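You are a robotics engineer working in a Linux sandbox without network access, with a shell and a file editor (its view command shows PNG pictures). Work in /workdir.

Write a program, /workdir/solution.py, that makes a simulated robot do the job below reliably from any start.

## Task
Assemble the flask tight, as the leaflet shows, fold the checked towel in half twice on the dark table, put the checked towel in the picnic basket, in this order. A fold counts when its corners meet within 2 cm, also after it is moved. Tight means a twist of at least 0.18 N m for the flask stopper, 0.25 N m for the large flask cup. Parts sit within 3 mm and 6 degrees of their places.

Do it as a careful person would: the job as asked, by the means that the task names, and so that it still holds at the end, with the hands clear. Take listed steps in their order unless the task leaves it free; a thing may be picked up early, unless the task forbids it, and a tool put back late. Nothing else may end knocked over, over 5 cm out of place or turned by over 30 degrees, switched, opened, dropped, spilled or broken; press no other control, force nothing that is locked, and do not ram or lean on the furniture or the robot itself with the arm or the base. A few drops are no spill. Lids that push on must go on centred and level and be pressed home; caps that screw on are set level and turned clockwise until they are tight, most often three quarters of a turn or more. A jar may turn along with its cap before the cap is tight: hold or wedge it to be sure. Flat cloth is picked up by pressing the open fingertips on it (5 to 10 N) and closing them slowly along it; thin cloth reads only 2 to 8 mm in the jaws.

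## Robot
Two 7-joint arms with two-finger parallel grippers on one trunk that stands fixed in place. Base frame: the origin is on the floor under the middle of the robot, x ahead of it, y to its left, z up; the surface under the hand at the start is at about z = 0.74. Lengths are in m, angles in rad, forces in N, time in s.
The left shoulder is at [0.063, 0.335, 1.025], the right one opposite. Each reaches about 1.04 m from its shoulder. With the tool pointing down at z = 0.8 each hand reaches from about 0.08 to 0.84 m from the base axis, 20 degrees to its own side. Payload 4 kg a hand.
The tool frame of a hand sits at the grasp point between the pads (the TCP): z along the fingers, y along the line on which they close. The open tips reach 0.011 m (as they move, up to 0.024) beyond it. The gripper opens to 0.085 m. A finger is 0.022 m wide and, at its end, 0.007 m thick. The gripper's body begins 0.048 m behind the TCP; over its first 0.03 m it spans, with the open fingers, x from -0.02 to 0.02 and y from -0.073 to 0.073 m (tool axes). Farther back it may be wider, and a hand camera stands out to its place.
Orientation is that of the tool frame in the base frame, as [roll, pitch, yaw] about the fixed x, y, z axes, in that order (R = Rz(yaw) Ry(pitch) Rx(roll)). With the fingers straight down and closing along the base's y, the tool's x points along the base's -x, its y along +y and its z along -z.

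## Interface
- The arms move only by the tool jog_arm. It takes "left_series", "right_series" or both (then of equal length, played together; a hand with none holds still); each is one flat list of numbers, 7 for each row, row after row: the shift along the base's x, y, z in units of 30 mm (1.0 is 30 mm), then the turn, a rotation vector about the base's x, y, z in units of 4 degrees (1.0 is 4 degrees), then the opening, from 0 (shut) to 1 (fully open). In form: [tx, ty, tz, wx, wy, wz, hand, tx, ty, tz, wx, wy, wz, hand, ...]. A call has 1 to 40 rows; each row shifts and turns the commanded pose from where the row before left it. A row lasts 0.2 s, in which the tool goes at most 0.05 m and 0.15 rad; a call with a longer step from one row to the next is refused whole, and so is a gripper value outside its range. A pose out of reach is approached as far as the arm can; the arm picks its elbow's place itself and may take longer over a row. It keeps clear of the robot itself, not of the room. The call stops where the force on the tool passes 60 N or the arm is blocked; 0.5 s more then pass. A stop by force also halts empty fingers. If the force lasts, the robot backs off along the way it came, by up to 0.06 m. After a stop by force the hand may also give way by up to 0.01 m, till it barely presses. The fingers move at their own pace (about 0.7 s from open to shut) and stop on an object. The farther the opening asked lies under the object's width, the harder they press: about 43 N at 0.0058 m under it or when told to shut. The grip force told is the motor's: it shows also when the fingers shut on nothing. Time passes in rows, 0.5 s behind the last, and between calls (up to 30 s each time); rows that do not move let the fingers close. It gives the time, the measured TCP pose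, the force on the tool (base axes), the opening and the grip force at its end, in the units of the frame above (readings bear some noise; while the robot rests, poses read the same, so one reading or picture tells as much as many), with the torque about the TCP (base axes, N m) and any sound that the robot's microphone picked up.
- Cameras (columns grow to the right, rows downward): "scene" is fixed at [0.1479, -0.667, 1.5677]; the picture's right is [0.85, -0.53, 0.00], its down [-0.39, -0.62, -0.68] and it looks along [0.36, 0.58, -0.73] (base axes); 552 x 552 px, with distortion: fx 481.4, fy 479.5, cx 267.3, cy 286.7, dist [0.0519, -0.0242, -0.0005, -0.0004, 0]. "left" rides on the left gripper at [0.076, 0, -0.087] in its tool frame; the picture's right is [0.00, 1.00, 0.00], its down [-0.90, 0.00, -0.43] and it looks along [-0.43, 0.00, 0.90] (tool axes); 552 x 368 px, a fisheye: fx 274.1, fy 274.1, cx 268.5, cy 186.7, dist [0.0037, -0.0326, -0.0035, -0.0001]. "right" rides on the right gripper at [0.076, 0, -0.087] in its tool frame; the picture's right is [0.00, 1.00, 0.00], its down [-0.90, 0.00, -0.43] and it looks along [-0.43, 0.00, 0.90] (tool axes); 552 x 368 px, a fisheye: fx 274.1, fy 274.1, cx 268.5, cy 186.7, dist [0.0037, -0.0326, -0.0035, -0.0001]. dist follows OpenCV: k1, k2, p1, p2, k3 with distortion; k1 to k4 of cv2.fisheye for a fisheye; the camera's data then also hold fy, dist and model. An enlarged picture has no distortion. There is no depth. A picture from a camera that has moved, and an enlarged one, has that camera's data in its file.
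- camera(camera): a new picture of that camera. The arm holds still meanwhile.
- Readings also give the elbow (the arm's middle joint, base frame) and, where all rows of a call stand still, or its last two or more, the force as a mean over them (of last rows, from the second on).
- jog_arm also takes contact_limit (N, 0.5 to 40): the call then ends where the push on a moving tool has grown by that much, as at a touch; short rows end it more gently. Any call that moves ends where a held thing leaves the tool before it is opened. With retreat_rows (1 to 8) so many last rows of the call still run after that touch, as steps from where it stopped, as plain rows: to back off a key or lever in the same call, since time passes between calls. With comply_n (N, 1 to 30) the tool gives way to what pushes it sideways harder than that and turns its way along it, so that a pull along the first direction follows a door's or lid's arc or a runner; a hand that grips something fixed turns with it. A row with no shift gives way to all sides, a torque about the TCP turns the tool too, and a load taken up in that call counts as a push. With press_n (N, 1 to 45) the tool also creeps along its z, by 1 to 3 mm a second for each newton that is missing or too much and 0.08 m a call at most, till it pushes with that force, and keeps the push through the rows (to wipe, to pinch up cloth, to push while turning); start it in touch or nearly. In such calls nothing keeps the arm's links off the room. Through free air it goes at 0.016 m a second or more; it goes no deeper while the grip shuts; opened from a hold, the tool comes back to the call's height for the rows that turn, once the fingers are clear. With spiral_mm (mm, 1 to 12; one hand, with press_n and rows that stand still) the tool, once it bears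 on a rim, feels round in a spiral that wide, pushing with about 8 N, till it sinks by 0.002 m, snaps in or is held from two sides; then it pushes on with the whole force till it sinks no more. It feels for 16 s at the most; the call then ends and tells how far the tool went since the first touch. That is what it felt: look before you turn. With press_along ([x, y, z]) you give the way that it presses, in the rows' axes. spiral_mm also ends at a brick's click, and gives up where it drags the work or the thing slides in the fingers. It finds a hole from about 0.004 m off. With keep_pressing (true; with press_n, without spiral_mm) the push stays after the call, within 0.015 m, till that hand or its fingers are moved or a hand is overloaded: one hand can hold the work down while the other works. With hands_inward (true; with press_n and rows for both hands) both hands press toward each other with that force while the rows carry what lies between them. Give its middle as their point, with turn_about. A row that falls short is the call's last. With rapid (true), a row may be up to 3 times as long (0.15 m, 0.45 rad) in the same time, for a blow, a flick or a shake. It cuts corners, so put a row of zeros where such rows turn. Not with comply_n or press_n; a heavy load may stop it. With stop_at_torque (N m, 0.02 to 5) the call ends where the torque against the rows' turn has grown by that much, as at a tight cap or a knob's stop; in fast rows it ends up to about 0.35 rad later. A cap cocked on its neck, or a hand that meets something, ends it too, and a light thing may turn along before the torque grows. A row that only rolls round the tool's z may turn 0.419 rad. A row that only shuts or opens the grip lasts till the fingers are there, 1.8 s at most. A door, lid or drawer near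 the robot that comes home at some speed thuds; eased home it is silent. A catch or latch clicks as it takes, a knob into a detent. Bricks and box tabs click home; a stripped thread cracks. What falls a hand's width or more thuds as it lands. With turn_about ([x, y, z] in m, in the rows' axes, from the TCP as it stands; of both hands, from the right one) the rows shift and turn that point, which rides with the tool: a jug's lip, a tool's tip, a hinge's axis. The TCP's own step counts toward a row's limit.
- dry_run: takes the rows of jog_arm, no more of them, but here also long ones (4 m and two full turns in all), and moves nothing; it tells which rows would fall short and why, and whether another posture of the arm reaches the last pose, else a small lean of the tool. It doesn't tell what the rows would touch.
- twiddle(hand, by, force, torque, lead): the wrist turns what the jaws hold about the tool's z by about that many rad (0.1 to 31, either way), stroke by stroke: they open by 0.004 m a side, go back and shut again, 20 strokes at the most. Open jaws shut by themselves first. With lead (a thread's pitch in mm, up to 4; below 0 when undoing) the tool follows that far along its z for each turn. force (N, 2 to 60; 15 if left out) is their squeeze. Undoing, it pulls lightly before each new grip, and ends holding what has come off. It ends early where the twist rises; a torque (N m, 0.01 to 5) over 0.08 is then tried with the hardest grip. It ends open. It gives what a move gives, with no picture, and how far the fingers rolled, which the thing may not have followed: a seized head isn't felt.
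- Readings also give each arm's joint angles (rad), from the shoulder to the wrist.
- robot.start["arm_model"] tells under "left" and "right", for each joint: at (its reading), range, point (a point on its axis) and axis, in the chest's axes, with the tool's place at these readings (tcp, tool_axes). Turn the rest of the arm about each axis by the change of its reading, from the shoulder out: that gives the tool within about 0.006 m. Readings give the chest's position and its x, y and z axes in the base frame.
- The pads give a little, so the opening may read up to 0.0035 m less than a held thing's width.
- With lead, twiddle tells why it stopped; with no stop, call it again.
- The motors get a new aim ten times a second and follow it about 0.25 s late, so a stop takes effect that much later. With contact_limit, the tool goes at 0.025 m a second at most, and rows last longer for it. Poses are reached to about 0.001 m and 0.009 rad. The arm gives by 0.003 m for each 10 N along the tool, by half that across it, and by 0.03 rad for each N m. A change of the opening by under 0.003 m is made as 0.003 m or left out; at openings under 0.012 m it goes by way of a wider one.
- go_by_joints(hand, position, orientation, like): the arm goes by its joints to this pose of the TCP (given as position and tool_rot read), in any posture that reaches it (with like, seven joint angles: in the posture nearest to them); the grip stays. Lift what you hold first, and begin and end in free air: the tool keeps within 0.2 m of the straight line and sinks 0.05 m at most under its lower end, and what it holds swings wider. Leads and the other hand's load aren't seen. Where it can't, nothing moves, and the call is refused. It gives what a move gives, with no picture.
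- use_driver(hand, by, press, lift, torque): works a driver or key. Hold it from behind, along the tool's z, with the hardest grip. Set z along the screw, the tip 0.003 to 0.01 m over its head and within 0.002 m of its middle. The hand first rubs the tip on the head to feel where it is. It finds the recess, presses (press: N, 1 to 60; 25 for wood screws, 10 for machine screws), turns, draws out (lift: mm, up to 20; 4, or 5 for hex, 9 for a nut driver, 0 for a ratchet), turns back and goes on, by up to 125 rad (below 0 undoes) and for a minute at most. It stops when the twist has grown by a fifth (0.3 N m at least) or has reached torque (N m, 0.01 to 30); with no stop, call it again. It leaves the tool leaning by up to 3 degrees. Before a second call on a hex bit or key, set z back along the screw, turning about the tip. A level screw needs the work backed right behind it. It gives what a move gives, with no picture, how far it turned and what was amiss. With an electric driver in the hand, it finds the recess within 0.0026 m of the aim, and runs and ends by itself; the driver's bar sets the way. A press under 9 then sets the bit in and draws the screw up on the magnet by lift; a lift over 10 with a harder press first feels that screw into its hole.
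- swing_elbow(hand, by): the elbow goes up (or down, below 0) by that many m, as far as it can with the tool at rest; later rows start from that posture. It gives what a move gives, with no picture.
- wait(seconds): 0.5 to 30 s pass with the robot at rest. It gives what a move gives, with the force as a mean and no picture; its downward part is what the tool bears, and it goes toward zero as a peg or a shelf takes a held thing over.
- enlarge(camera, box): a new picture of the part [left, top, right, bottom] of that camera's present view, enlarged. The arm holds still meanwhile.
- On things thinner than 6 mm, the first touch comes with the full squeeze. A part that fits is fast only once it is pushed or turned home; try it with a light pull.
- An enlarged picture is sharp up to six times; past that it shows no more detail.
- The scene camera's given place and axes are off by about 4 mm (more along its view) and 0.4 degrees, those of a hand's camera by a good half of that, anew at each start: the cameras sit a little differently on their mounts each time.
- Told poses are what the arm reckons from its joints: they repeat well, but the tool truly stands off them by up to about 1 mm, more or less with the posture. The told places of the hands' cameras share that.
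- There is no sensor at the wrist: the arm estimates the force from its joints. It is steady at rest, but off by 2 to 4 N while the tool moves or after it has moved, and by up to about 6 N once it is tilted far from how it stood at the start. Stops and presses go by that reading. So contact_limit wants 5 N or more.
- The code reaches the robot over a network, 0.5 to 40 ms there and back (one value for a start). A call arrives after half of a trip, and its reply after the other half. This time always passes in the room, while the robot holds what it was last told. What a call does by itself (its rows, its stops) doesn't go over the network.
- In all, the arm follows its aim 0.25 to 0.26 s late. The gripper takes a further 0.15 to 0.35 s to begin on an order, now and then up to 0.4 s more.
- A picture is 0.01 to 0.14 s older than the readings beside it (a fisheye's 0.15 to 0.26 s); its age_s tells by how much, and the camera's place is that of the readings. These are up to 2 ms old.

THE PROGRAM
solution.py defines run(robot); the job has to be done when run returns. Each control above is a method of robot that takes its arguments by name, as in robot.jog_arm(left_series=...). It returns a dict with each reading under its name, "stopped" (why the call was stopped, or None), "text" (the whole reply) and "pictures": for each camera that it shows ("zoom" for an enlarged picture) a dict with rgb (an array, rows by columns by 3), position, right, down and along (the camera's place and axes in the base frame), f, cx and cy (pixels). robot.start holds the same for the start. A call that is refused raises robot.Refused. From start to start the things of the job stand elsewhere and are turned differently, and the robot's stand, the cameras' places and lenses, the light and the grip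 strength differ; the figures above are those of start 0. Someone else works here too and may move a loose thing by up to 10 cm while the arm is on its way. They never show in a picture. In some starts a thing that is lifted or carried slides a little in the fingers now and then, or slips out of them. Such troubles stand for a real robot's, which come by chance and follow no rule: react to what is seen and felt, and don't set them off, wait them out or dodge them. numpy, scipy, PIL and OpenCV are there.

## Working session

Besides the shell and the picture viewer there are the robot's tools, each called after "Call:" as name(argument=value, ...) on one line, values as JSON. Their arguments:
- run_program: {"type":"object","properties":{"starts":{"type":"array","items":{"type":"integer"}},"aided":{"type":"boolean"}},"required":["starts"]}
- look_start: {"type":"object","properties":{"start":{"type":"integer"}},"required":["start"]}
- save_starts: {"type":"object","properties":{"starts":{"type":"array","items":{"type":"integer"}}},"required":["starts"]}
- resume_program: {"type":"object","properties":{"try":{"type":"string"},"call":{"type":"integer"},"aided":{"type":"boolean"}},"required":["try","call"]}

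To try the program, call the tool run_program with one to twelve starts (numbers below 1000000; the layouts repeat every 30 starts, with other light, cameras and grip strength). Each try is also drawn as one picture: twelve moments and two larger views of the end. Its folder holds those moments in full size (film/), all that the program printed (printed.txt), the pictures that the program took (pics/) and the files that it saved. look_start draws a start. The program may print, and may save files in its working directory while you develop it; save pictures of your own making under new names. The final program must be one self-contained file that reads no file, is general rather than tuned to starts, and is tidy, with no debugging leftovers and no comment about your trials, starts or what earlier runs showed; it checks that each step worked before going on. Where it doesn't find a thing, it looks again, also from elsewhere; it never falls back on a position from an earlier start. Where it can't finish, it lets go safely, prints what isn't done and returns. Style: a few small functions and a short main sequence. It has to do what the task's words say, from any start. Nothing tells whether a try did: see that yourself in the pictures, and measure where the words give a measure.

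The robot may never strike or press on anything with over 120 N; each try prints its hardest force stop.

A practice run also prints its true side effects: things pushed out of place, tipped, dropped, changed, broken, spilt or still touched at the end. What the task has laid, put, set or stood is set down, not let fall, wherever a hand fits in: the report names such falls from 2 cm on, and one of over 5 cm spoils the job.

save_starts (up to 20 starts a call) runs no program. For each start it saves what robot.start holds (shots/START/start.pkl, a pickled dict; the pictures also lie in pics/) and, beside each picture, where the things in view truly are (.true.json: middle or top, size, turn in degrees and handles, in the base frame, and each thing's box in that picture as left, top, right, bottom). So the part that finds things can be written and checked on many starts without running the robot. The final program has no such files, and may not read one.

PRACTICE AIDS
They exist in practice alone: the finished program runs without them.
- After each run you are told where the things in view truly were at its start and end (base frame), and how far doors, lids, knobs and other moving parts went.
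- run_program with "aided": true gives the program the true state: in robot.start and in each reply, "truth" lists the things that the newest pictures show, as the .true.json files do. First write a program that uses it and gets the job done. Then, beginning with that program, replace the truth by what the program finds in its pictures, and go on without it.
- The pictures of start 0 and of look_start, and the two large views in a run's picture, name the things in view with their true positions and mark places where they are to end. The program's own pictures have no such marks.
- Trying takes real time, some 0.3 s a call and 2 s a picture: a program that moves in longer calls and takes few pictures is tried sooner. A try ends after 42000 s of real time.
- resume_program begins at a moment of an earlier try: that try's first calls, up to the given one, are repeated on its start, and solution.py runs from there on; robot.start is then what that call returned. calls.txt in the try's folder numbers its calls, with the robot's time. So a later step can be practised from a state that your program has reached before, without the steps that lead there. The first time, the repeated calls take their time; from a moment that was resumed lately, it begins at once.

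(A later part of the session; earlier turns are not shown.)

View /workdir/runs/071_start44/peek.png

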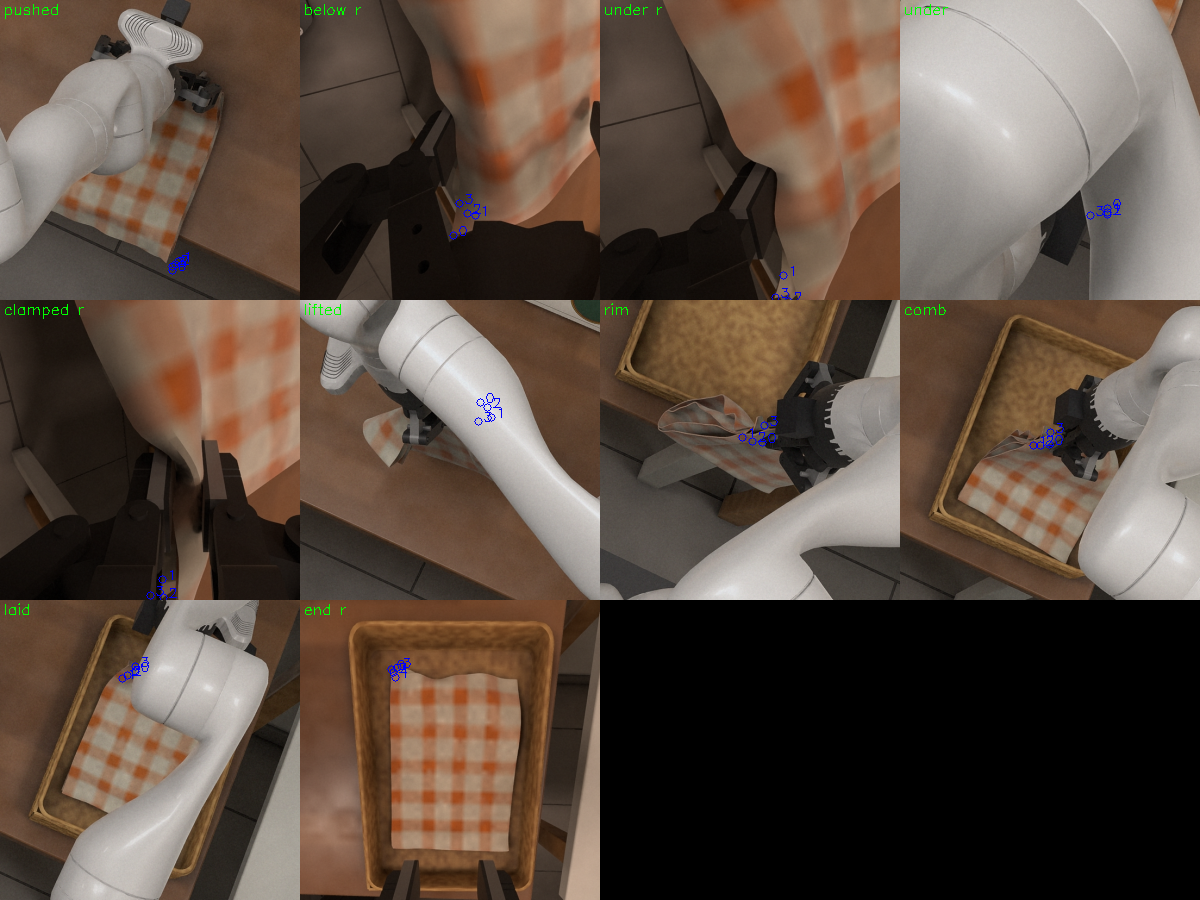

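```bash
cd /workdir && cat src/b_see.py src/c_table.py
```

```text
def in_view(camera, points):
    """Which points a hand camera sees past its open fingers."""
    column, row = np.moveaxis(project(camera, points), -1, 0)
    u, v = (column - camera["cx"]) / camera["f"], (row - camera["cy"]) / camera["f"]
    return (np.hypot(u, v) < 0.93) & (row > 1) & (v < 0.5) & ((v < 0.11) | (np.abs(u) < 0.26))


def tones(rgb, wood):
    """Log lightness, redness and blueness, each against the table's colour."""
    red, green, blue = np.moveaxis(np.log((rgb + 4.0) / (wood + 4.0)), -1, 0)
    return np.stack([green, red - green, blue - green], -1).astype(np.float32)


def wood_colour(camera):
    """The table's colour in this picture."""
    pixels = camera["rgb"][::3, ::3].reshape(-1, 3).astype(float) + 1
    red, green, blue = pixels.T
    brown = (red > 1.25 * green) & (red < 1.65 * green) & (green > 1.2 * blue) & (green < 1.7 * blue) & (red > 45)
    return np.median(pixels[brown] if brown.sum() > 200 else pixels, axis=0)


def blend(views, points, feature=lambda image: image):
    """The tones (or a feature of them) at a 2-d array of points, mostly from the pictures that look steeply on them."""
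    total, weight = 0, 1e-9
    for view in views:
        rays = view["position"] - points
        share = (in_view(view, points) * (rays[..., 2] / length(rays)) ** 4)[..., None]
        total += share * feature(tones(sample(view, points), wood_colour(view)))
        weight += share
    return total / weight


def edginess(image):
    """The log strength of the clearest edge near each cell."""
    image = cv2.GaussianBlur(image * np.float32([0.6, 1.5, 1]), (0, 0), 1)
    edges = length(np.concatenate(np.gradient(image, axis=(0, 1)), -1))
    return np.log(cv2.dilate(edges, disc(2)) + 0.005)[..., None]


def annulus(inner, outer, pitch):
    """A filter that takes the mean between two radii."""
    steps = np.arange(-round(outer / pitch) - 1, round(outer / pitch) + 2) * pitch
    radius = np.hypot(*np.meshgrid(steps, steps))
    weights = np.clip(np.minimum(radius - inner, outer - radius) / pitch + 0.5, 0, 1)
    return (weights / weights.sum()).astype(np.float32)


def disc(radius):
    return cv2.getStructuringElement(cv2.MORPH_ELLIPSE, (2 * radius + 1, 2 * radius + 1))


class Grid:
    """Square cells over a stretch of the table; the first index runs along x."""

    def __init__(self, low, high, pitch):
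        self.low, self.pitch = np.array(low, float), pitch
        self.xy = np.stack(np.meshgrid(*(np.arange(a, b, pitch) for a, b in zip(low, high)), indexing="ij"), -1)
        self.shape = self.xy.shape[:2]

    def level(self, height):
        return np.dstack([self.xy, np.full(self.shape, TABLE + height)])

    def places(self, cells):
        """Where these cells lie, given in OpenCV's order."""
        return self.low + cells.reshape(-1, 2)[:, ::-1] * self.pitch

    def lookup(self, values, xy):
        index = np.moveaxis((np.asarray(xy)[..., :2] - self.low) / self.pitch, -1, 0)
        return ndimage.map_coordinates(values, index.reshape(2, -1), order=1, mode="nearest").reshape(index.shape[1:])


def hull(mask):
    """The filled convex hull of a mask."""
    filled = np.zeros(mask.shape, np.uint8)
    if mask.any():
        cv2.fillConvexPoly(filled, cv2.convexHull(cv2.findNonZero(mask.astype(np.uint8))), 1)
    return filled > 0


def blobs(mask):
    """The connected pieces of a mask, largest first."""
    labels, count = ndimage.label(mask)
    sizes = np.bincount(labels.ravel())[1:]
    return [labels == index + 1 for index in np.argsort(-sizes)[:20]] if count else []


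def morph(mask, operation, radius):
    return cv2.morphologyEx(mask.astype(np.uint8), operation, disc(radius)) > 0


def peaks(grid, score, least, count):
    """The places of the highest separate peaks of a score."""
    cells = np.argwhere((score == ndimage.maximum_filter(score, round(0.04 / grid.pitch))) & (score > least))
    cells = sorted(map(tuple, cells), key=lambda cell: -score[cell])[:count]
    V["scores"] = [score[cell] for cell in cells]
    return [grid.xy[cell] for cell in cells]


# ---------------------------------------------------------------- the flask's parts

# Sizes in m. radius: of the outline; waist: where the pads take it, so far (hold) under its top;
# hole, rim: radii of the top face; tone: that face's colour, as tones() gives it; clear: the least contrast of its rims;
# seat: height of the part's foot in the finished flask; thread: how far it screws down to that.
Part = namedtuple("Part", "name radius waist hold hole rim height tone clear seat thread")
FLASK = Part("tea flask", 0.0303, 0.0234, 0.028, 0.0148, 0.0176, 0.162, (0.55, -0.32, 0.29), 0.5, 0.000, 0)
SLEEVE = Part("cork sleeve", 0.0303, 0.0303, 0.008, 0.0273, 0.0303, 0.060, (0.25, -0.04, -0.05), 0.25, 0.030, 0)
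BAND = Part("grip band", 0.0303, 0.0303, 0.010, 0.0273, 0.0303, 0.018, (0.42, -0.08, -0.65), 0.3, 0.090, 0)
RING = Part("shoulder ring", 0.0282, 0.0282, 0.008, 0.0239, 0.0282, 0.010, (0.15, 0.20, -0.12), 0.3, 0.130, 0)
INFUSER = Part("leaf infuser", 0.0173, 0.0173, 0.005, 0.0109, 0.0173, 0.050, (0.70, -0.31, 0.31), 0.45, 0.120, 0)
SEAL = Part("stopper seal", 0.0174, 0.0174, 0.007, 0.0079, 0.0174, 0.012, (-0.30, 0.65, 0.23), 0.4, 0.167, 0)
STOPPER = Part("flask stopper", 0.0174, 0.0174, 0.011, 0, 0.0172, 0.023, (-0.15, -0.28, 0.29), 0.4, 0.170, 0.006)
SMALL_CUP = Part("small flask cup", 0.0222, 0.0222, 0.020, 0, 0.0219, 0.048, (0.95, -0.32, 0.28), 0.7, 0.150, 0)
LARGE_CUP = Part("large flask cup", 0.0270, 0.0270, 0.020, 0, 0.0267, 0.062, (0.20, -0.65, 0.14), 0.15, 0.140, 0.0045)
PARTS = (SLEEVE, BAND, RING, INFUSER, SEAL, STOPPER, SMALL_CUP, LARGE_CUP)
TWISTS = {STOPPER.name: 0.3, LARGE_CUP.name: 0.4}       # N m; well over what counts as tight
LEAD = 0.003                                # pitch of both threads
TONE_WEIGHTS = np.array([0.4, 1.5, 1.0], np.float32)

# A part that has fallen over. hue: the redness and blueness of its side; light: the range of its lightness;
# profile: (radius, height) from the foot up; grip: the (radius, height) where it is taken;
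# tilts: the angles from upright at which it may have come to rest.
Shape = namedtuple("Shape", "hue light profile grip tilts")
LYING, UPSIDE_DOWN = np.pi / 2, np.pi
SHAPES = {
    FLASK.name: Shape((-0.33, 0.14), (-3, 3), ((0.03, 0), (0.0267, 0.04), (0.0267, 0.13), (0.018, 0.162)),
                      (0.0267, 0.09), (LYING,)),
    SLEEVE.name: Shape((-0.02, -0.15), (-0.8, 3), ((0.0303, 0), (0.0303, 0.06)), (0.0303, 0.03), (LYING,)),
    BAND.name: Shape((-0.06, -0.7), (-0.8, 3), ((0.0303, 0), (0.0303, 0.018)), (0.0303, 0.009), (LYING,)),
    RING.name: Shape((0.22, -0.18), (-0.8, 3), ((0.0282, 0), (0.0282, 0.01)), (0.0282, 0.005), (LYING,)),
    INFUSER.name: Shape((-0.27, 0.23), (-3, 3), ((0.014, 0), (0.014, 0.042), (0.0173, 0.042), (0.0173, 0.05)),
                        (0.0173, 0.044), (LYING - 0.1, UPSIDE_DOWN)),
    SEAL.name: Shape((0.6, 0.2), (-3, 0.3), ((0.0095, 0), (0.0095, 0.005), (0.0174, 0.005), (0.0174, 0.012)),
                     (0.0174, 0.007), (LYING, UPSIDE_DOWN)),
    STOPPER.name: Shape((-0.25, 0.24), (-3, -0.1), ((0.007, 0), (0.007, 0.007), (0.0174, 0.007), (0.0174, 0.023)),
                        (0.0174, 0.015), (0.6, LYING, UPSIDE_DOWN)),
    SMALL_CUP.name: Shape((-0.27, 0.22), (-0.3, 3), ((0.0222, 0), (0.0222, 0.048)), (0.0222, 0.024), (LYING, UPSIDE_DOWN)),
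    LARGE_CUP.name: Shape((-0.6, 0.06), (-3, 3), ((0.027, 0), (0.027, 0.062)), (0.027, 0.031), (LYING, UPSIDE_DOWN))}


def rims_of(part):
    return [radius for radius in (part.hole, part.rim) if radius]


def stray(image, part):
    """How far these tones lie from that of the part's top."""
    return length((image - np.float32(part.tone)) * TONE_WEIGHTS)


def likeness(part, image, pitch):
    """For each cell of a level view in tones, how much it looks like the middle of the part's top."""
    def mean(values, inner, outer):
        return cv2.filter2D(values, -1, annulus(inner, outer, pitch))

    radius = 0.022 if part is FLASK else part.rim
    inner = part.hole + 0.0007 if part.hole else -1
    face = mean(image, inner, radius - 0.0007)
    contrast = [length(face - mean(image, radius + 0.002, radius + 0.006))]
    if part.hole:
        contrast.append(length(face - mean(image, part.hole - 0.005, part.hole - 0.001)))
    contrast = np.minimum(np.mean(contrast, 0), 2 * np.min(contrast, 0)).clip(0, 0.6 if part.hole else 0.3)
    return contrast - 2 * mean(stray(image, part), inner, radius - 0.0007)


def candidates(part, views, on_table):
    """The likeliest places of an upright part in these hand pictures, best first."""
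    grid = Grid((0.2, -0.8), (0.95, 0.85), 0.002)
    total, weight = np.zeros(grid.shape), np.zeros(grid.shape)
    points = grid.level(part.height)
    for view in views:
        row, column = ((view["position"][:2] - grid.low) / grid.pitch).astype(int)
        window = np.s_[max(row - 140, 0):row + 140, max(column - 130, 0):max(column + 130, 1)]
        seen = cv2.erode(in_view(view, points[window]).astype(np.uint8), disc(int(part.radius / grid.pitch)),
                         borderValue=0)
        rays = view["position"] - points[window]
        share = seen * (rays[..., 2] / length(rays)) ** 6
        total[window] += share * likeness(part, tones(sample(view, points[window]), wood_colour(view)), grid.pitch)
        weight[window] += share
    return peaks(grid, np.where((weight > 0.05) & on_table(grid.xy), total / (weight + 1e-9), -9), -0.6, 3)


def hue_share(image, shape):
    """From 0 for the table to 1 where these tones are those of the part's side."""
    ratio = (image[..., 1] + 1j * image[..., 2]) / complex(*shape.hue)
    lit = (shape.light[0] < image[..., 0]) & (image[..., 0] < shape.light[1])
    return np.float32(lit * np.clip(2.2 * (ratio.real - 0.48), 0, 1) * np.clip(3 - 4.5 * np.abs(np.angle(ratio)), 0, 1))


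def extent(part):
    """How far a part reaches from its middle."""
    return np.hypot(part.radius, part.height / 2)


def fallen_candidates(part, views, on_table):
    """The likeliest places of a part that may lie any way up, best first."""
    grid, blur = Grid((0.2, -0.8), (0.95, 0.85), 0.003), extent(part) / 0.006
    share = hue_share(blend(views, grid.level(part.radius)), SHAPES[part.name])
    score = ndimage.gaussian_filter(share, blur) - ndimage.gaussian_filter(share, 2 * blur)
    return peaks(grid, score * on_table(grid.xy), 0.06, 3)


def grip_height(shape, tilt):
    """How high above the table a part's grip lies when it rests at this tilt."""
    return max(radius * np.sin(tilt) - (height - shape.grip[1]) * np.cos(tilt) for radius, height in shape.profile)


def silhouette(lens, grid, shape, grip, tilt, toward):
    """The cells of the table that a part hides from the lens, with its grip at this point and tilted that way."""
    axes = Rotation.from_euler("ZY", [toward, tilt]).as_matrix()
    rays = np.array([grip + (radius * SPOKES + (height - shape.grip[1]) * UP) @ axes.T - lens
                     for radius, height in shape.profile])
    circles = ((lens + rays * (TABLE - lens[2]) / rays[..., 2:])[..., 1::-1] - grid.low[::-1]) / grid.pitch
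    mask = np.zeros(grid.shape, np.uint8)
    for pair in zip(circles, circles[1:]):
        cv2.fillConvexPoly(mask, cv2.convexHull(np.int32(16 * np.vstack(pair))), 1, shift=4)
    return mask > 0


def fit_silhouette(camera, wood, part, xy):
    """(merit, xy of the grip, tilt, toward) for the resting pose near xy that best explains a close-up."""
    shape, lens, play_cells = SHAPES[part.name], camera["position"], 30
    grid = Grid(xy - 1.3 * extent(part) - 0.035, xy + 1.3 * extent(part) + 0.035, 0.0007)
    share = hue_share(tones(sample(camera, grid.level(0), cv2.blur(camera["rgb"], (3, 3))), wood), shape)
    fits = []
    for tilt in shape.tilts:
        height = grip_height(shape, tilt)
        for toward in np.arange(1 if tilt == UPSIDE_DOWN else 48) * np.pi / 24:
            grip = xy + (shape.grip[1] - shape.profile[-1][1] / 2) * np.sin(tilt) * heading(toward)
            mask = silhouette(lens, grid, shape, at(grip, height), tilt, toward)[(slice(play_cells, -play_cells),) * 2]
            inner, outer = mask & ~morph(mask, cv2.MORPH_ERODE, 4), morph(mask, cv2.MORPH_DILATE, 4) & ~mask
            response = cv2.matchTemplate(share, np.float32(inner / inner.sum() - outer / outer.sum()), cv2.TM_CCORR)
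            shift = (np.array(cv2.minMaxLoc(response)[3][::-1]) - play_cells) * grid.pitch
            fits.append((response.max(), grip + shift * (1 - height / (lens[2] - TABLE)), tilt, toward))
    V["fits"] = [(round(max(f[0] for f in fits if f[2] == t), 2), round(t, 1)) for t in shape.tilts]
    return max(fits, key=lambda fit: fit[0])


# ---------------------------------------------------------------- the table

# tilt: from upright, or None if that is not known; toward: the bearing to which a tilted thing's top points
Thing = namedtuple("Thing", "xy part tilt toward", defaults=(0, 0))
BASKET = (0.29, 0.205, 0.055)               # its length, width and height


def front_edge(views, about, ys):
    """Where the table's near edge runs, given roughly that and the ys of its bare cells."""
    grid = Grid((about - 0.03, np.percentile(ys, 20)), (about + 0.03, np.percentile(ys, 80)), 0.002)
    woodiness = np.median(blend(views, grid.level(0)) @ [1, 3, 0], 1)
    return grid.xy[np.argmax(np.gradient(ndimage.gaussian_filter1d(woodiness, 1))), 0, 0]


class Table:
    """What stands where: the top's edges, leaflets, low clutter, and loose things as upright cylinders."""

    def __init__(self, views):
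        self.grid = grid = Grid((0.1, -1.1), (1.05, 0.95), 0.005)
        points, x = grid.level(0), grid.xy[..., 0]
        seen = np.array([in_view(view, points) for view in views])
        light, red, blue = np.moveaxis([tones(sample(view, points), wood_colour(view)) for view in views], -1, 0)
        wood = seen & (np.abs(light + 0.05) < 0.45) & (np.abs(red + 0.04) < 0.11) & (np.abs(blue - 0.04) < 0.12)
        grey = seen & (red < -0.17) & (blue > 0.12)
        self.bare = morph(wood.sum(0) > 0.25 * seen.sum(0), cv2.MORPH_OPEN, 1)
        top = blobs(morph(self.bare, cv2.MORPH_OPEN, 3))[0]
        self.front, self.back = front_edge(views, np.percentile(x[top], 0.2), grid.xy[top][:, 1]), np.percentile(x[top], 99.8)
        self.top = hull(blobs(morph(self.bare, cv2.MORPH_OPEN, 1))[0])
        paper = (grey.sum(0) > 0.5 * seen.sum(0)) & ~self.bare & (x > self.front) & (x < self.back - 0.01)
        self.tall = np.zeros(grid.shape, bool)
        for sheet in blobs(morph(morph(paper, cv2.MORPH_CLOSE, 1), cv2.MORPH_OPEN, 3)):
            if sheet.sum() > 150 and x[sheet].max() > self.back - 0.1 and x[sheet].min() > self.front + 0.15:
                self.tall |= hull(sheet)
        self.to_tall, self.things = self.distances(self.tall), {}
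        self.parts = {part.name: part for part in (FLASK, *PARTS)}
        edges = blend(views, Grid(grid.low, grid.xy[-1, -1] + 0.001, grid.pitch / 2).level(0.005), edginess)[::2, ::2, 0]
        busy = (edges > np.median(edges[top]) + 0.9) & (x > self.front + 0.015) & (x < self.back - 0.025)
        self.set_clutter(morph(ndimage.binary_fill_holes(busy), cv2.MORPH_ERODE, 1))

    def distances(self, mask):
        return ndimage.distance_transform_edt(~mask) * self.grid.pitch

    def set_clutter(self, mask):
        self.clutter, self.to_clutter = mask, self.distances(mask | self.tall)

    def wipe(self, xy, radius):
        """Strike a loose thing's own traces from the clutter."""
        away = length(self.grid.xy - xy)
        labels, _ = ndimage.label(self.clutter)
        for label in set(labels[away < radius]) - {0}:
            trace = labels == label
            self.set_clutter(self.clutter & ~(trace if away[trace].max() < radius + 0.06 else away < radius + 0.025))

    def holds(self, xy):
        """Whether a thing could stand at these places."""
        return ((self.grid.lookup(1.0 * self.top, xy) > 0.5) & (xy[..., 0] > self.front + 0.01) & (xy[..., 0] < self.back - 0.01)
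                & (self.grid.lookup(self.to_tall, xy) > 0.01))

    def apart(self, xy, but=()):
        """How far these places lie from the nearest loose thing's middle."""
        return np.min([np.ones(np.shape(xy)[:-1])] + [length(xy - thing.xy) for name, thing in self.things.items()
                                                      if name not in but], 0)

    def room(self, centres, radii, but=(), slack=0):
        """The least gap between these balls and everything that stands on the table, give or take the slack."""
        xy, height = centres[..., :2], centres[..., 2] - TABLE
        foot = xy - np.multiply.outer(height.clip(0, 0.29), [0.24, 0])        # leaflets lean back
        sides = [(self.grid.lookup(self.to_tall, foot), 0.29), (self.back + 0.03 - xy[..., 0], 9),
                 (self.grid.lookup(self.to_clutter, xy) - slack, 0.075)]
        sides += [(length(xy - thing.xy) - thing.part.radius - slack, thing.part.height)
                  for name, thing in self.things.items() if name not in but]
        gaps = [np.hypot(np.maximum(across, 0), np.maximum(height - top, 0)) for across, top in sides]
        return (np.min(gaps, 0) - radii).min(-1)

    def spots(self, name, near, apart):
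        """Free places for a loose thing, best first: so far from the others, and near this place."""
        xy = self.grid.xy[::3, ::3].reshape(-1, 2)
        xy = xy[(xy[:, 0] > self.front + 0.07) & (xy[:, 0] < self.back - 0.05) & self.holds(xy - [0, 0.1])
                & (self.grid.lookup(self.to_clutter, xy) > 0.055)]
        gap = self.apart(xy, [name])
        order = np.argsort(0.1 * length(xy - near) - np.minimum(gap, apart))
        return xy[order][gap[order] > 0.07]


def hand_balls(position, attitude, width, load=None):
    """Balls that cover the hand and its load."""
    pad = width / 2
    paired = [(0, pad + 0.004, 0.008, 0.012), (0, pad + 0.012, -0.018, 0.015), (0, 0.052, -0.058, 0.022),
              (0.076, 0.02, -0.1, 0.03)]
    balls = paired + [(x, -y, z, radius) for x, y, z, radius in paired]
    balls = np.array(balls + [(0, 0, -z, 0.045) for z in (0.1, 0.15, 0.2, 0.25, 0.31)])
    centres, radii = position + balls[:, :3] @ tool_axes(attitude).T, balls[:, 3]
    if load:
        radius = load.part.radius
        centres, radii = np.vstack([centres, position - UP * (load.hang - radius / 2)]), np.append(radii, radius)
    return centres, radii


def hand_room(table, poses, width, load=None, but=(), slack=0):
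    return min(table.room(*hand_balls(*pose, width, load), but, slack) for pose in poses)


def draw_in(arm, position, attitude):
    """The place nearest to this one, at its height, that the arm reaches in this attitude."""
    outward = np.append(heading(bearing(position - 0.31 * tool_axes(attitude)[:, 2] - arm.shoulder)), 0)
    for shift in sorted(np.arange(-0.3, 0.15, 0.01), key=abs):
        if arm.reaches(position + shift * outward, attitude, 0.008):
            return position + shift * outward
    return position


def travel(arm, table, position, attitude, pause=0):
    """Go up, across and down to a pose, clear of everything on the way; a load is kept as low as that allows."""
    def clear_height(place, held):
        def merit(height):
            pose = draw_in(arm, at(place, height), held), held
            return min(hand_room(table, [pose], arm.width, arm.load, slack=0.05 if arm.load else 0.1), 0.02)

        return max(np.arange(floor, max(floor + 0.01, 0.5), 0.02), key=lambda height: merit(height) - 0.001 * height)

    ends = arm.aim[2] - TABLE, position[2] - TABLE
    floor = max(min(ends), 0.05 + arm.load.hang) if arm.load else max(ends)
    across = [(arm.aim, arm.attitude)] + arm.line([*position[:2], arm.aim[2]], attitude, 0.035)
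    heights = ndimage.maximum_filter1d([clear_height(*pose) for pose in across], 3 if arm.load else 999)
    route = [(draw_in(arm, at(place, height), held), held) for (place, held), height in zip(across, heights)]
    poses = []
    for pose in route + [(position, attitude)]:
        poses += arm.line(*pose, step=0.036 if arm.load else 0.045, start=poses[-1] if poses else None)
    if not play({arm: poses + poses[-1:] * pause}):
        raise Mishap(f"the {arm.side} arm was stopped on its way")


def best_attitude(arm, table, poses_of, width, pitches=(0,), but=(), yaws=np.arange(-3.6, 3.6, 0.15)):
    """(room, attitude) in which the arm reaches all positions of poses_of(attitude) with the most room."""
    choices = []
    for pitch in pitches:
        for yaw in yaws:
            attitude = np.array([yaw, pitch, 0])
            poses = [(position, attitude) for position in poses_of(attitude)]
            if all(arm.reaches(*pose) for pose in poses):
                room = hand_room(table, poses, width, but=but)
                twist = abs(yaw - bearing(poses[0][0] - arm.shoulder))
                choices.append((min(room, 0.025) - 0.002 * twist - 0.03 * abs(pitch), room, attitude))
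    return max(choices, key=lambda choice: choice[0])[1:] if choices else (-1, None)


def rest_pose(arm):
    return np.array([0.42, 1.45 * arm.shoulder[1], 1.12]), np.array([0, 0.1, 0])


def elbow_astray(arm):
    return abs(arm.read("joint angles")[2]) > 0.3


def rest(arm, table):
    """Park the arm high up on its own side, with its elbow up."""
    if length(arm.aim - rest_pose(arm)[0]) > 0.001:
        travel(arm, table, *rest_pose(arm))
    if elbow_astray(arm):
        arm.swing(*rest_pose(arm))


def get_ready(arms):
    """Bring both arms from any start to their resting places."""
    play({arm: arm.line([0.42, arm.aim[1], 1.15]) for arm in arms})
    for arm in arms:
        arm.swing(*rest_pose(arm))


def survey(arms):
    """Hand pictures of the whole table, in three rows."""
    views = []
    for x, pitch, order in [(0.64, 0.5, 1), (0.5, 0.35, -1), (0.43, -0.15, 1)]:
        for sideways in [(0.6, -0.2), (0.4, -0.4), (0.2, -0.6), (0.0, -0.75)][::order]:
            paths = {arm: arm.line([x, y, 1.08], (0, pitch, 0)) for arm, y in zip(arms, sideways)}
            play({arm: poses + poses[-1:] * 3 for arm, poses in paths.items()})
            views += [arm.picture() for arm in arms]
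    for index, arm in enumerate(arms):
        arm.wood = np.median([wood_colour(view) for view in views[index::2]], 0)
    return views


def find_basket(views):
    """The middle of the wicker basket and the bearing of its long side, or None."""
    grid = Grid((0.15, -1.15), (0.95, 0.15), 0.003)
    yellow = -blend(views, grid.level(BASKET[2]))[..., 1:].sum(-1)
    pieces = blobs(morph(cv2.GaussianBlur(yellow, (0, 0), 1.5) > 0.12, cv2.MORPH_OPEN, 8))
    if not pieces:
        return None

    def walls(pose, outset):
        ahead, left = heading(pose[2]), heading(pose[2] + np.pi / 2)
        corners = [pose[:2] + a * (BASKET[0] / 2 + outset) * ahead + b * (BASKET[1] / 2 + outset) * left
                   for a, b in ((1, 1), (1, -1), (-1, -1), (-1, 1), (1, 1))]
        return grid.lookup(yellow, np.linspace(corners[:-1], corners[1:], 40)[3:-3]).mean(0)

    def contrast(pose):
        return walls(pose, -0.005) - walls(pose, 0.005)

    box = grid.places(cv2.boxPoints(cv2.minAreaRect(cv2.findNonZero(pieces[0].astype(np.uint8)))))
    long = max(box[1] - box[0], box[2] - box[1], key=length)
    rough = np.append(box.mean(0), bearing(long * np.sign(long[0])))
    pose = optimize.minimize(lambda pose: -contrast(pose).sum(), rough, method="Nelder-Mead", options={
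        "initial_simplex": rough + np.vstack([np.zeros(3), np.diag([0.005, 0.005, 0.03])])}).x
    log("basket", rough, pose, contrast(pose))
    return (pose[:2], pose[2]) if np.sort(contrast(pose))[1] > 0.05 else None
```

```bash
cd /workdir && cat src/d_flask.py
```

```text
# ---------------------------------------------------------------- finding and carrying parts

Load = namedtuple("Load", "part hang")      # hang: the TCP's height above the part's foot
LEANS = (0, 0.2, 0.35, 0.5, 0.65)           # pitches that take a hand beyond its upright reach


def lens_over(point, attitude, distance=0.187):
    """Where the TCP stands when the hand camera is straight above this point."""
    return point + distance * UP - tool_axes(attitude) @ LENS


def measure(arm, thing):
    """The thing, placed exactly by its top face as seen from above; None if it doesn't stand upright about there."""
    part, top = thing.part, at(thing.xy, thing.part.height)
    picture = arm.close_up(top, part.rim + 0.016)
    centre, contrast = fit_rims(picture, top, rims_of(part), 0.009)
    face = sample(picture, (centre + max((part.hole + part.rim) / 2, part.rim - 0.003) * SPOKES)[None])
    unlike = np.percentile(stray(tones(face, arm.wood), part), 80)
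    plain = np.arange(max(part.hole + 0.0014, 0.004), part.rim - 0.0014, 0.0002)
    rings = rim_contrast(picture, centre, plain).max() if len(plain) > 10 else 0
    log("measure", part.name, part.height, (centre - top)[:2], "c", contrast / len(rims_of(part)), "u", unlike, "r", rings, "true", miss(arm, part.name, centre))
    if contrast < part.clear * len(rims_of(part)) or unlike > 0.65 or rings > 0.36 and thing.tilt != 0:
        return None
    return Thing((centre - arm.axes @ arm.lens_error)[:2], part)


def examine(arm, thing):
    """How a thing that was dropped stands or lies, as seen from above; None if it isn't about there."""
    picture = arm.close_up(at(thing.xy, thing.part.radius), extent(thing.part) + 0.03)
    merit, xy, tilt, toward = fit_silhouette(picture, arm.wood, thing.part, thing.xy)
    log("examine", thing.part.name, merit, xy, tilt, toward, V["fits"], tru(arm, thing.part.name))
    fallen = Thing(xy - (arm.axes @ arm.lens_error)[:2], thing.part, tilt, toward) if merit > 0.27 else None
    return measure(arm, fallen if fallen and tilt == UPSIDE_DOWN else thing) or fallen


def look_around(arm, table, thing, wide):
    """Likely places of a thing, from new pictures near where it was or over a wide stretch of the table."""
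    views, name = [], thing.part.name
    for x in (table.front + 0.14, table.back - 0.14) if wide else thing.xy[:1]:
        for sideways in (-0.3, -0.1, 0.1, 0.3) if wide else (-0.09, 0, 0.09):
            target = at((x, thing.xy[1] + sideways), 0)
            attitude = np.array([bearing(target - arm.shoulder) / 2, 0.2, 0])
            travel(arm, table, draw_in(arm, lens_over(target, attitude, 0.44), attitude), attitude, pause=3)
            views.append(arm.picture())

    def free(xy):
        return table.holds(xy) & (table.apart(xy, [name]) > 0.03) & (length(xy - thing.xy) < (0.6 if wide else 0.2))

    upright = candidates(thing.part, views, free)
    if thing.tilt == 0:
        return upright
    fallen = fallen_candidates(thing.part, views, free)
    return fallen[:1] + upright[:1] + fallen[1:] + upright[1:]


def locate(arm, table, name):
    """Look straight down on a thing and note how it stands; search for it if it isn't there."""
    last = table.things[name]
    for search in (None, "near", "wide", "wide"):
        for xy in look_around(arm, table, last, search == "wide") if search else [last.xy] * (last.tilt == 0):
            table.things[name] = guess = last._replace(xy=xy)
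            top = at(xy, last.part.height)
            room, attitude = best_attitude(arm, table, lambda pose: [lens_over(top, pose)], arm.width, LEANS)
            if room > 0:
                travel(arm, table, lens_over(top, attitude), attitude, pause=3)
                thing = measure(arm, guess) if last.tilt == 0 else examine(arm, guess)
                if thing:
                    table.things[name] = thing
                    return thing
        table.things[name] = last = last._replace(tilt=None) if search == "wide" else last
    raise Failure(f"the {name} is nowhere to be seen")


def grasp_point(thing, attitude):
    """Where the TCP stands to hold a thing by its top."""
    part = thing.part
    tips = at(thing.xy, max(part.height - part.hold, 0.002 + 0.011 * np.sin(attitude[1])))
    return tips - tip_reach(2 * part.waist) * tool_axes(attitude)[:, 2]


def open_width(part):
    return min(2 * part.waist + 0.022, JAWS)


def grasp_attitude(arm, table, thing, pitch=0, **choice):
    """The best attitude with this pitch in which the arm can take or leave a thing, or None."""
    def poses_of(attitude):
        return [grasp_point(thing, attitude) + lift * UP for lift in (0, 0.05)]

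    room, attitude = best_attitude(arm, table, poses_of, open_width(thing.part), [pitch], [thing.part.name], **choice)
    return attitude if room > 0.003 else None


def holds(arm):
    return abs(arm.opening - 2 * arm.load.part.waist) < 0.004


def pick(arm, table, thing, attitude):
    """Take hold of a thing that was just located."""
    name, grasp = thing.part.name, grasp_point(thing, attitude)
    arm.width = open_width(thing.part)
    travel(arm, table, grasp + (thing.part.hold + 0.012) * UP, attitude)
    if not arm.go(grasp + 0.001 * UP, contact_limit=9):
        raise Mishap(f"the fingers met something beside the {name}")
    arm.settle(grasp, attitude)
    arm.grip(0)
    arm.load = Load(thing.part, grasp[2] - TABLE)
    del table.things[name]
    show(arm, "picked " + name)
    if not holds(arm):
        raise Mishap(f"the fingers missed the {name}")


def let_go(arm):
    """Open the fingers and draw them up off the load."""
    part, arm.load = arm.load.part, None
    arm.grip(min(2 * part.waist + 0.016, JAWS))
    arm.go(arm.aim + (part.hold + 0.01) * UP)


def lower(arm, table, xy, attitude):
    """Carry the load to this place and lower it till it touches the table."""
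    stand = grasp_point(Thing(xy, arm.load.part), attitude)
    travel(arm, table, stand + 0.025 * UP, attitude)
    arm.go(stand - 0.003 * UP, contact_limit=6)


def put_down(arm, table, spots):
    """Stand the load on the first of these places that the arm can get to."""
    part = arm.load.part
    for xy in spots:
        attitude = grasp_attitude(arm, table, Thing(xy, part), arm.attitude[1])
        if attitude is not None:
            lower(arm, table, xy, attitude)
            table.things[part.name] = Thing(xy, part)
            return let_go(arm)
    raise Failure(f"there is no room for the {part.name}")


def turning_place(arm, table, name, pitches):
    """A free place, and a yaw with which the hand can swing through these pitches there."""
    for xy in table.spots(name, arm.aim[:2], 0.14)[::3]:
        for yaw in bearing(xy - arm.shoulder[:2]) + np.array([1.6, -1.6, 1.9, -1.9, 1.3, -1.3, 2.2, -2.2, 1, -1]):
            poses = [(at(xy, height), np.array([yaw, pitch, 0]))
                     for pitch in np.linspace(min(pitches), max(pitches), 5) for height in (0.025, 0.2)]
            if (all(arm.reaches(*pose) and arm.posture(*pose)[5] > 0.3 and abs(arm.posture(*pose)[6]) < 2.6 for pose in poses)
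                    and hand_room(table, poses, JAWS) > 0.005):
                return xy, yaw
    raise Failure(f"there is no room to turn the {name} upright")


def pad_point(height, pitch, width):
    """The point between the pads (tool axes) that takes a thing at this height; for a low one, their lower corner."""
    inset = min(0.011, (height - 0.002) / (np.cos(pitch) + abs(np.sin(pitch))))
    return np.array([np.clip(-pitch / 0.3, -1, 1) * (0.011 - inset), 0, tip_reach(width) - inset])


def tip_up(arm, shape, xy, tilt, pitches):
    """Take the part between the fingers anew at the first pitch, lift it, and set it down at the second."""
    width, height = 2 * shape.grip[0], grip_height(shape, tilt)
    first, second = (np.array([arm.attitude[0], pitch, 0]) for pitch in pitches)
    arm.grip(width + 0.008)
    play({arm: [(at(xy, height) - tool_axes(attitude) @ pad_point(height, attitude[1], width), attitude)
                for attitude in np.linspace(arm.attitude, first, 16)[1:]]})
    arm.grip(0)
    show(arm, "regripped")
    rested = at(xy, grip_height(shape, tilt - np.ptp(pitches))) - tool_axes(second) @ pad_point(height, first[1], width)
    above = at(rested, np.hypot(*shape.grip) + 0.035)
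    if not holds(arm) or not (arm.go(above, step=0.02) and arm.go(above, second)):
        raise Mishap(f"the {arm.load.part.name} got away")
    arm.go(rested - 0.003 * UP, contact_limit=7)
    show(arm, "tipped")


def stand_up(arm, table, thing):
    """Carry a fallen part to a roomy place and turn it upright there, in one or two strokes."""
    part, shape, tilt = thing.part, SHAPES[thing.part.name], thing.tilt
    top = part.height if tilt == UPSIDE_DOWN else grip_height(shape, tilt) + part.radius
    lump = part._replace(radius=max(part.radius, part.height / 2), waist=shape.grip[0], height=top,
                         hold=top - grip_height(shape, tilt) + 0.011)
    turns = [tilt] if tilt < UPSIDE_DOWN else [2.0] if part is SEAL else [LYING, LYING]
    step = 0.15 if tilt == UPSIDE_DOWN else 2 * np.pi if part.name == FLASK.name else np.pi
    attitude = grasp_attitude(arm, table, Thing(thing.xy, lump), yaws=thing.toward + np.arange(-2 * np.pi, 5, step))
    if attitude is None:
        raise Failure(f"the {part.name} lies where the hand cannot take it")
    forward = tilt == UPSIDE_DOWN or np.cos(attitude[0] - thing.toward) > 0
    pitches = turns[0] * np.array([-0.35, 0.65] if forward else [0.65, -0.35])
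    pick(arm, table, Thing(thing.xy, lump), attitude)
    xy, yaw = turning_place(arm, table, part.name, pitches)
    lower(arm, table, xy, np.array([yaw, 0, 0]))
    for done in range(len(turns)):
        tip_up(arm, shape, xy, tilt - sum(turns[:done]), pitches)
    arm.load, table.things[part.name] = None, Thing(xy, part, None)
    arm.grip(open_width(lump))
    arm.go(arm.aim - 0.06 * arm.axes[:, 2])
    arm.go(at(arm.aim, max(part.height + 0.05, 0.15)))
    arm.go(attitude=[yaw, 0, 0])


def find(arm, other, table, name):
    """Locate a thing with this arm, and get it upright if it has fallen over."""
    rest(other, table)
    for _ in range(5):
        if elbow_astray(arm) and not arm.load:
            rest(arm, table)
        thing = locate(arm, table, name)
        if thing.tilt == 0:
            return thing
        if arm.load:
            raise Mishap(f"the {name} has fallen over")
        nearer, farther = sorted((arm, other), key=lambda arm: length(thing.xy - arm.shoulder[:2]))
        rest(farther, table)
        stand_up(nearer, table, thing)
        rest(other, table)
    raise Failure(f"the {name} would not stand")


def move(arms, table, name, spots):
    """Carry a thing to the first of these places that one of the arms can bring it to."""
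    arms = sorted(arms, key=lambda arm: length(table.things[name].xy - arm.shoulder[:2]))
    thing = find(*arms, table, name)
    grasps = [(arm, grasp_attitude(arm, table, thing, pitch)) for pitch in LEANS for arm in arms]
    for xy in spots:
        for arm, attitude in grasps:
            if attitude is not None and grasp_attitude(arm, table, Thing(xy, thing.part), attitude[1]) is not None:
                if arm is not arms[0] and length(find(*arms[::-1], table, name).xy - thing.xy) > 0.008:
                    raise Mishap(f"the {name} was shifted")
                pick(arm, table, table.things[name], attitude)
                return put_down(arm, table, [xy])
    raise Failure(f"neither hand can move the {name}")


def recover(arms, table):
    """After a mishap: stand a held part on the table, or note where one was lost."""
    for arm in arms:
        if arm.load:
            part = arm.load.part
            if holds(arm):
                put_down(arm, table, table.spots(part.name, arm.aim[:2], 0.11))
            else:
                table.things[part.name] = Thing(arm.position[:2], part)
                let_go(arm)
            table.things[part.name] = Thing(table.things[part.name].xy, table.parts[part.name], None)


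def persist(arms, table, step, *arguments):
    """Do a step, starting it anew after each mishap."""
    for _ in range(6):
        try:
            recover(arms, table)
            return step(arms, table, *arguments)
        except Mishap as mishap:
            print(f"{mishap}; trying again")
            log("MISHAP", mishap); show(arms[0], "mishap"); show(arms[1], "mishap")
    raise Failure(f"{step.__name__} kept going wrong")


# ---------------------------------------------------------------- assembling the flask

def workable(arms, table, xy, margin=0.0):
    """Whether the first arm can build on a flask here while the second holds it from the side."""
    builder, holder = (length(xy - arm.shoulder[:2]) for arm in arms)
    return np.min([builder - 0.355, 0.605 - builder, holder - 0.725, 0.975 - holder,
                   table.grid.lookup(table.to_tall, xy) - 0.145, xy[..., 0] - table.front - 0.04], 0) > margin


def work_spots(arms, table):
    spots = table.spots(FLASK.name, table.things[FLASK.name].xy, 0.12)
    return spots[workable(arms, table, spots, 0.007)]


def share_roles(arms, table):
    """(builder, holder): the arm that can take more of the parts builds."""
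    def merit(pair):
        within = sum(grasp_attitude(pair[0], table, table.things[part.name]) is not None for part in PARTS)
        return len(work_spots(pair, table)) > 0, within

    return max((arms, arms[::-1]), key=merit)


def calibrate(arms, table):
    """Find the builder's camera's sideways error by looking at the flask from three sides."""
    arm, flask = arms[0], find(*arms, table, FLASK.name)
    top, equations, sightings = at(flask.xy, FLASK.height), [], []
    for turn in (-1.4, 0, 1.4):
        attitude = np.array([bearing(top - arm.shoulder) + turn, 0, 0])
        travel(arm, table, lens_over(top, attitude), attitude, pause=3)
        sightings.append(measure(arm, flask))
        equations.append(np.hstack([np.eye(2), arm.axes[:2, :2]]))
    if not all(sightings):
        raise Mishap("the flask went out of sight")
    solution, residue = np.linalg.lstsq(np.vstack(equations), np.hstack([seen.xy for seen in sightings]), rcond=None)[:2]
    log("calibrate", solution, np.sqrt(residue))
    if residue[0] > 0.001 ** 2:
        raise Mishap("the sightings of the flask disagree")
    arm.lens_error += np.append(solution[2:], 0)


def set_up(arms, table, apart):
    """Stand the flask where both arms can work on it, unless it is there and so far from the loose parts."""
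    xy = table.things[FLASK.name].xy
    if table.things[FLASK.name].tilt != 0 or not workable(arms, table, xy) or table.apart(xy, [FLASK.name]) < apart:
        move(arms, table, FLASK.name, work_spots(arms, table))


def in_hand(arm):
    """The edges on the load's top as the hand camera sees them, on a grid that is fixed in the hand."""
    part, hang = arm.load
    arm.go(pause=1)
    top = arm.position + arm.axes[:, 2] * (hang - part.height)
    cells = Grid([-part.rim - 0.008] * 2, [part.rim + 0.008] * 2, 0.0003).xy
    view = np.sqrt(sample(arm.close_up(top, part.rim + 0.012), top + cells @ arm.axes[:, :2].T))
    edges = np.sqrt(length(np.concatenate(np.gradient(cv2.GaussianBlur(view, (0, 0), 1.5), axis=(0, 1)), -1)))
    return edges, length(cells)


def slip(part, before, after):
    """How far the load's top has shifted between two sights of it in the hand."""
    (first, radius), (second, _), inner = before, after, (slice(20, -20),) * 2
    rims = np.min([np.abs(radius - rim) for rim in rims_of(part)], 0) < 0.005
    match = cv2.matchTemplate(second, np.float32((first - first[rims].mean()) * rims)[inner], cv2.TM_CCORR)
    log("slip", np.subtract(cv2.minMaxLoc(match)[3], 20) * 0.3)
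    return 0.0003 * length(np.subtract(cv2.minMaxLoc(match)[3], 20))


def take(arms, table, part):
    """The builder takes a part with its fingers upright, once it stands where that can be done."""
    builder = arms[0]
    if grasp_attitude(builder, table, table.things[part.name]) is None:
        spots = table.spots(part.name, table.things[FLASK.name].xy, 0.12)
        move(arms, table, part.name, (xy for xy in spots if grasp_attitude(builder, table, Thing(xy, part)) is not None))
    thing = find(*arms, table, part.name)
    attitude = grasp_attitude(builder, table, thing)
    if attitude is None:
        raise Mishap(f"the {part.name} got out of reach")
    pick(builder, table, thing, attitude)


def lower_onto(arm, xy, depth):
    """Lower the TCP over the flask, feeling for the way in if need be; True if it bears at that height."""
    for spiral in (0, 3):
        if spiral:
            arm.go(pause=2, press_n=8, spiral_mm=spiral)
            show(arm, "spiral")
            xy = arm.position[:2]
        touched = not arm.go(at(xy, depth - 0.012), pause=1, contact_limit=7)
        log("over seat", arm.position[2] - TABLE - depth, touched)
        if arm.position[2] - TABLE < depth + 0.003:
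            return touched
    return False


def hold_flask(holder, table, xy):
    """Take the flask by its sleeve from the side and press it to the table; returns the way back."""
    def approach(turn):
        attitude = np.array([bearing(xy - holder.shoulder[:2]) + turn, 1.35, 0])
        back = -np.append(heading(attitude[0]), 0)
        return [(at(xy, height) + out * back, attitude) for out, height in ((0.2, 0.37), (0.1, 0.115), (0, 0.092))]

    ways = [way for way in map(approach, (0, 0.15, -0.15, 0.3, -0.3)) if all(holder.reaches(*pose) for pose in way)]
    ways.sort(key=lambda way: -min(hand_room(table, way, JAWS, but=[FLASK.name]), 0.015))
    holder.grip(JAWS)
    way = next((way for way in ways if holder.swing(*way[0])), None)
    if way is None:
        raise Mishap("the second hand cannot reach the flask")
    holder.go(*way[1])
    holder.settle(*way[2])
    holder.grip(0)
    holder.go(pause=3, press_n=16, press_along=[0, 0, -1], keep_pressing=True)
    show(holder, "holding")
    return way[::-1]


def release_flask(holder, way):
    holder.go(holder.position + 0.0003 * UP)
    holder.grip(JAWS)
    for pose in way[1:]:
        holder.go(*pose)
    holder.swing(*rest_pose(holder))


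def tighten(arm, part):
    """Screw the held part down its whole thread; True once a further stroke meets the full twist at its start."""
    turned = 0
    for _ in range(4):
        reply = arm.call("twiddle", hand=arm.side, by=20, force=20, torque=TWISTS[part.name], lead=1000 * LEAD)
        arm.resync()
        arm.width = arm.opening
        turned += reply["fingers rolled"]
        show(arm, "twiddle"); log("   ", tru(arm, part.name))
        if "twist at the wrist rose" in reply["text"] and reply["fingers rolled"] < 1:
            return turned > 0.7 * 2 * np.pi * part.thread / LEAD
    return False


def mount(arms, table, part):
    """Take a part and seat it on the flask."""
    builder, holder = arms
    set_up(arms, table, 0.06)
    take(arms, table, part)
    hang, gripped = builder.load.hang, in_hand(builder)
    xy, flask = find(*arms, table, FLASK.name)[:2]
    if not workable(arms, table, xy):
        raise Mishap("the flask was shifted")
    if slip(part, gripped, in_hand(builder)) > 0.0015 or not holds(builder):
        raise Mishap(f"the {part.name} slid in the fingers")
    attitude = np.array([bearing(xy - builder.shoulder[:2]), 0, 0])
    travel(builder, table, at(xy, flask.height + hang + 0.025), attitude)
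    builder.settle(at(xy, flask.height + hang + 0.01), attitude)
    if not lower_onto(builder, xy, max(part.seat + part.thread + hang, flask.height - PALM)):
        builder.go(at(builder.aim, flask.height + hang + 0.02))
        raise Mishap(f"the {part.name} did not go on")
    if part is not SLEEVE:
        builder.go(pause=3, press_n=10)
    tight = True
    if part.thread:
        way = hold_flask(holder, table, builder.position[:2])
        tight = tighten(builder, part)
    let_go(builder)
    builder.go(at(builder.aim, max(flask.height, part.seat + part.height) + 0.04))
    if part.thread:
        release_flask(holder, way)
    if not tight:
        raise Failure(f"the {part.name} did not get tight")
    if part.seat + part.height > flask.height:
        table.parts[FLASK.name] = part._replace(name=FLASK.name, radius=FLASK.radius, height=part.seat + part.height)
        table.things[FLASK.name] = Thing(builder.position[:2], table.parts[FLASK.name])


def assemble(arms, table, views):
    """Build the flask up from its parts, in the leaflet's order."""
    for part in (FLASK, *PARTS):
        places = candidates(part, views, lambda xy: table.holds(xy) & (table.apart(xy) > 0.035))
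        table.things[part.name] = Thing(places[0] if places else np.array([table.front + 0.2, 0.2]), part)
        log("first", part.name, np.round(V["scores"], 2), miss(arms[0], part.name, table.things[part.name].xy, True))
        table.wipe(table.things[part.name].xy, part.radius)
    arms = share_roles(arms, table)
    log("builder", arms[0].side)
    persist(arms, table, set_up, 0.1)
    persist(arms, table, calibrate)
    for part in PARTS:
        persist(arms, table, mount, part)
        log("mounted", part.name, arms[0].readings["clock"])
    persist(arms, table, lambda arms, table: find(*arms, table, FLASK.name))
```

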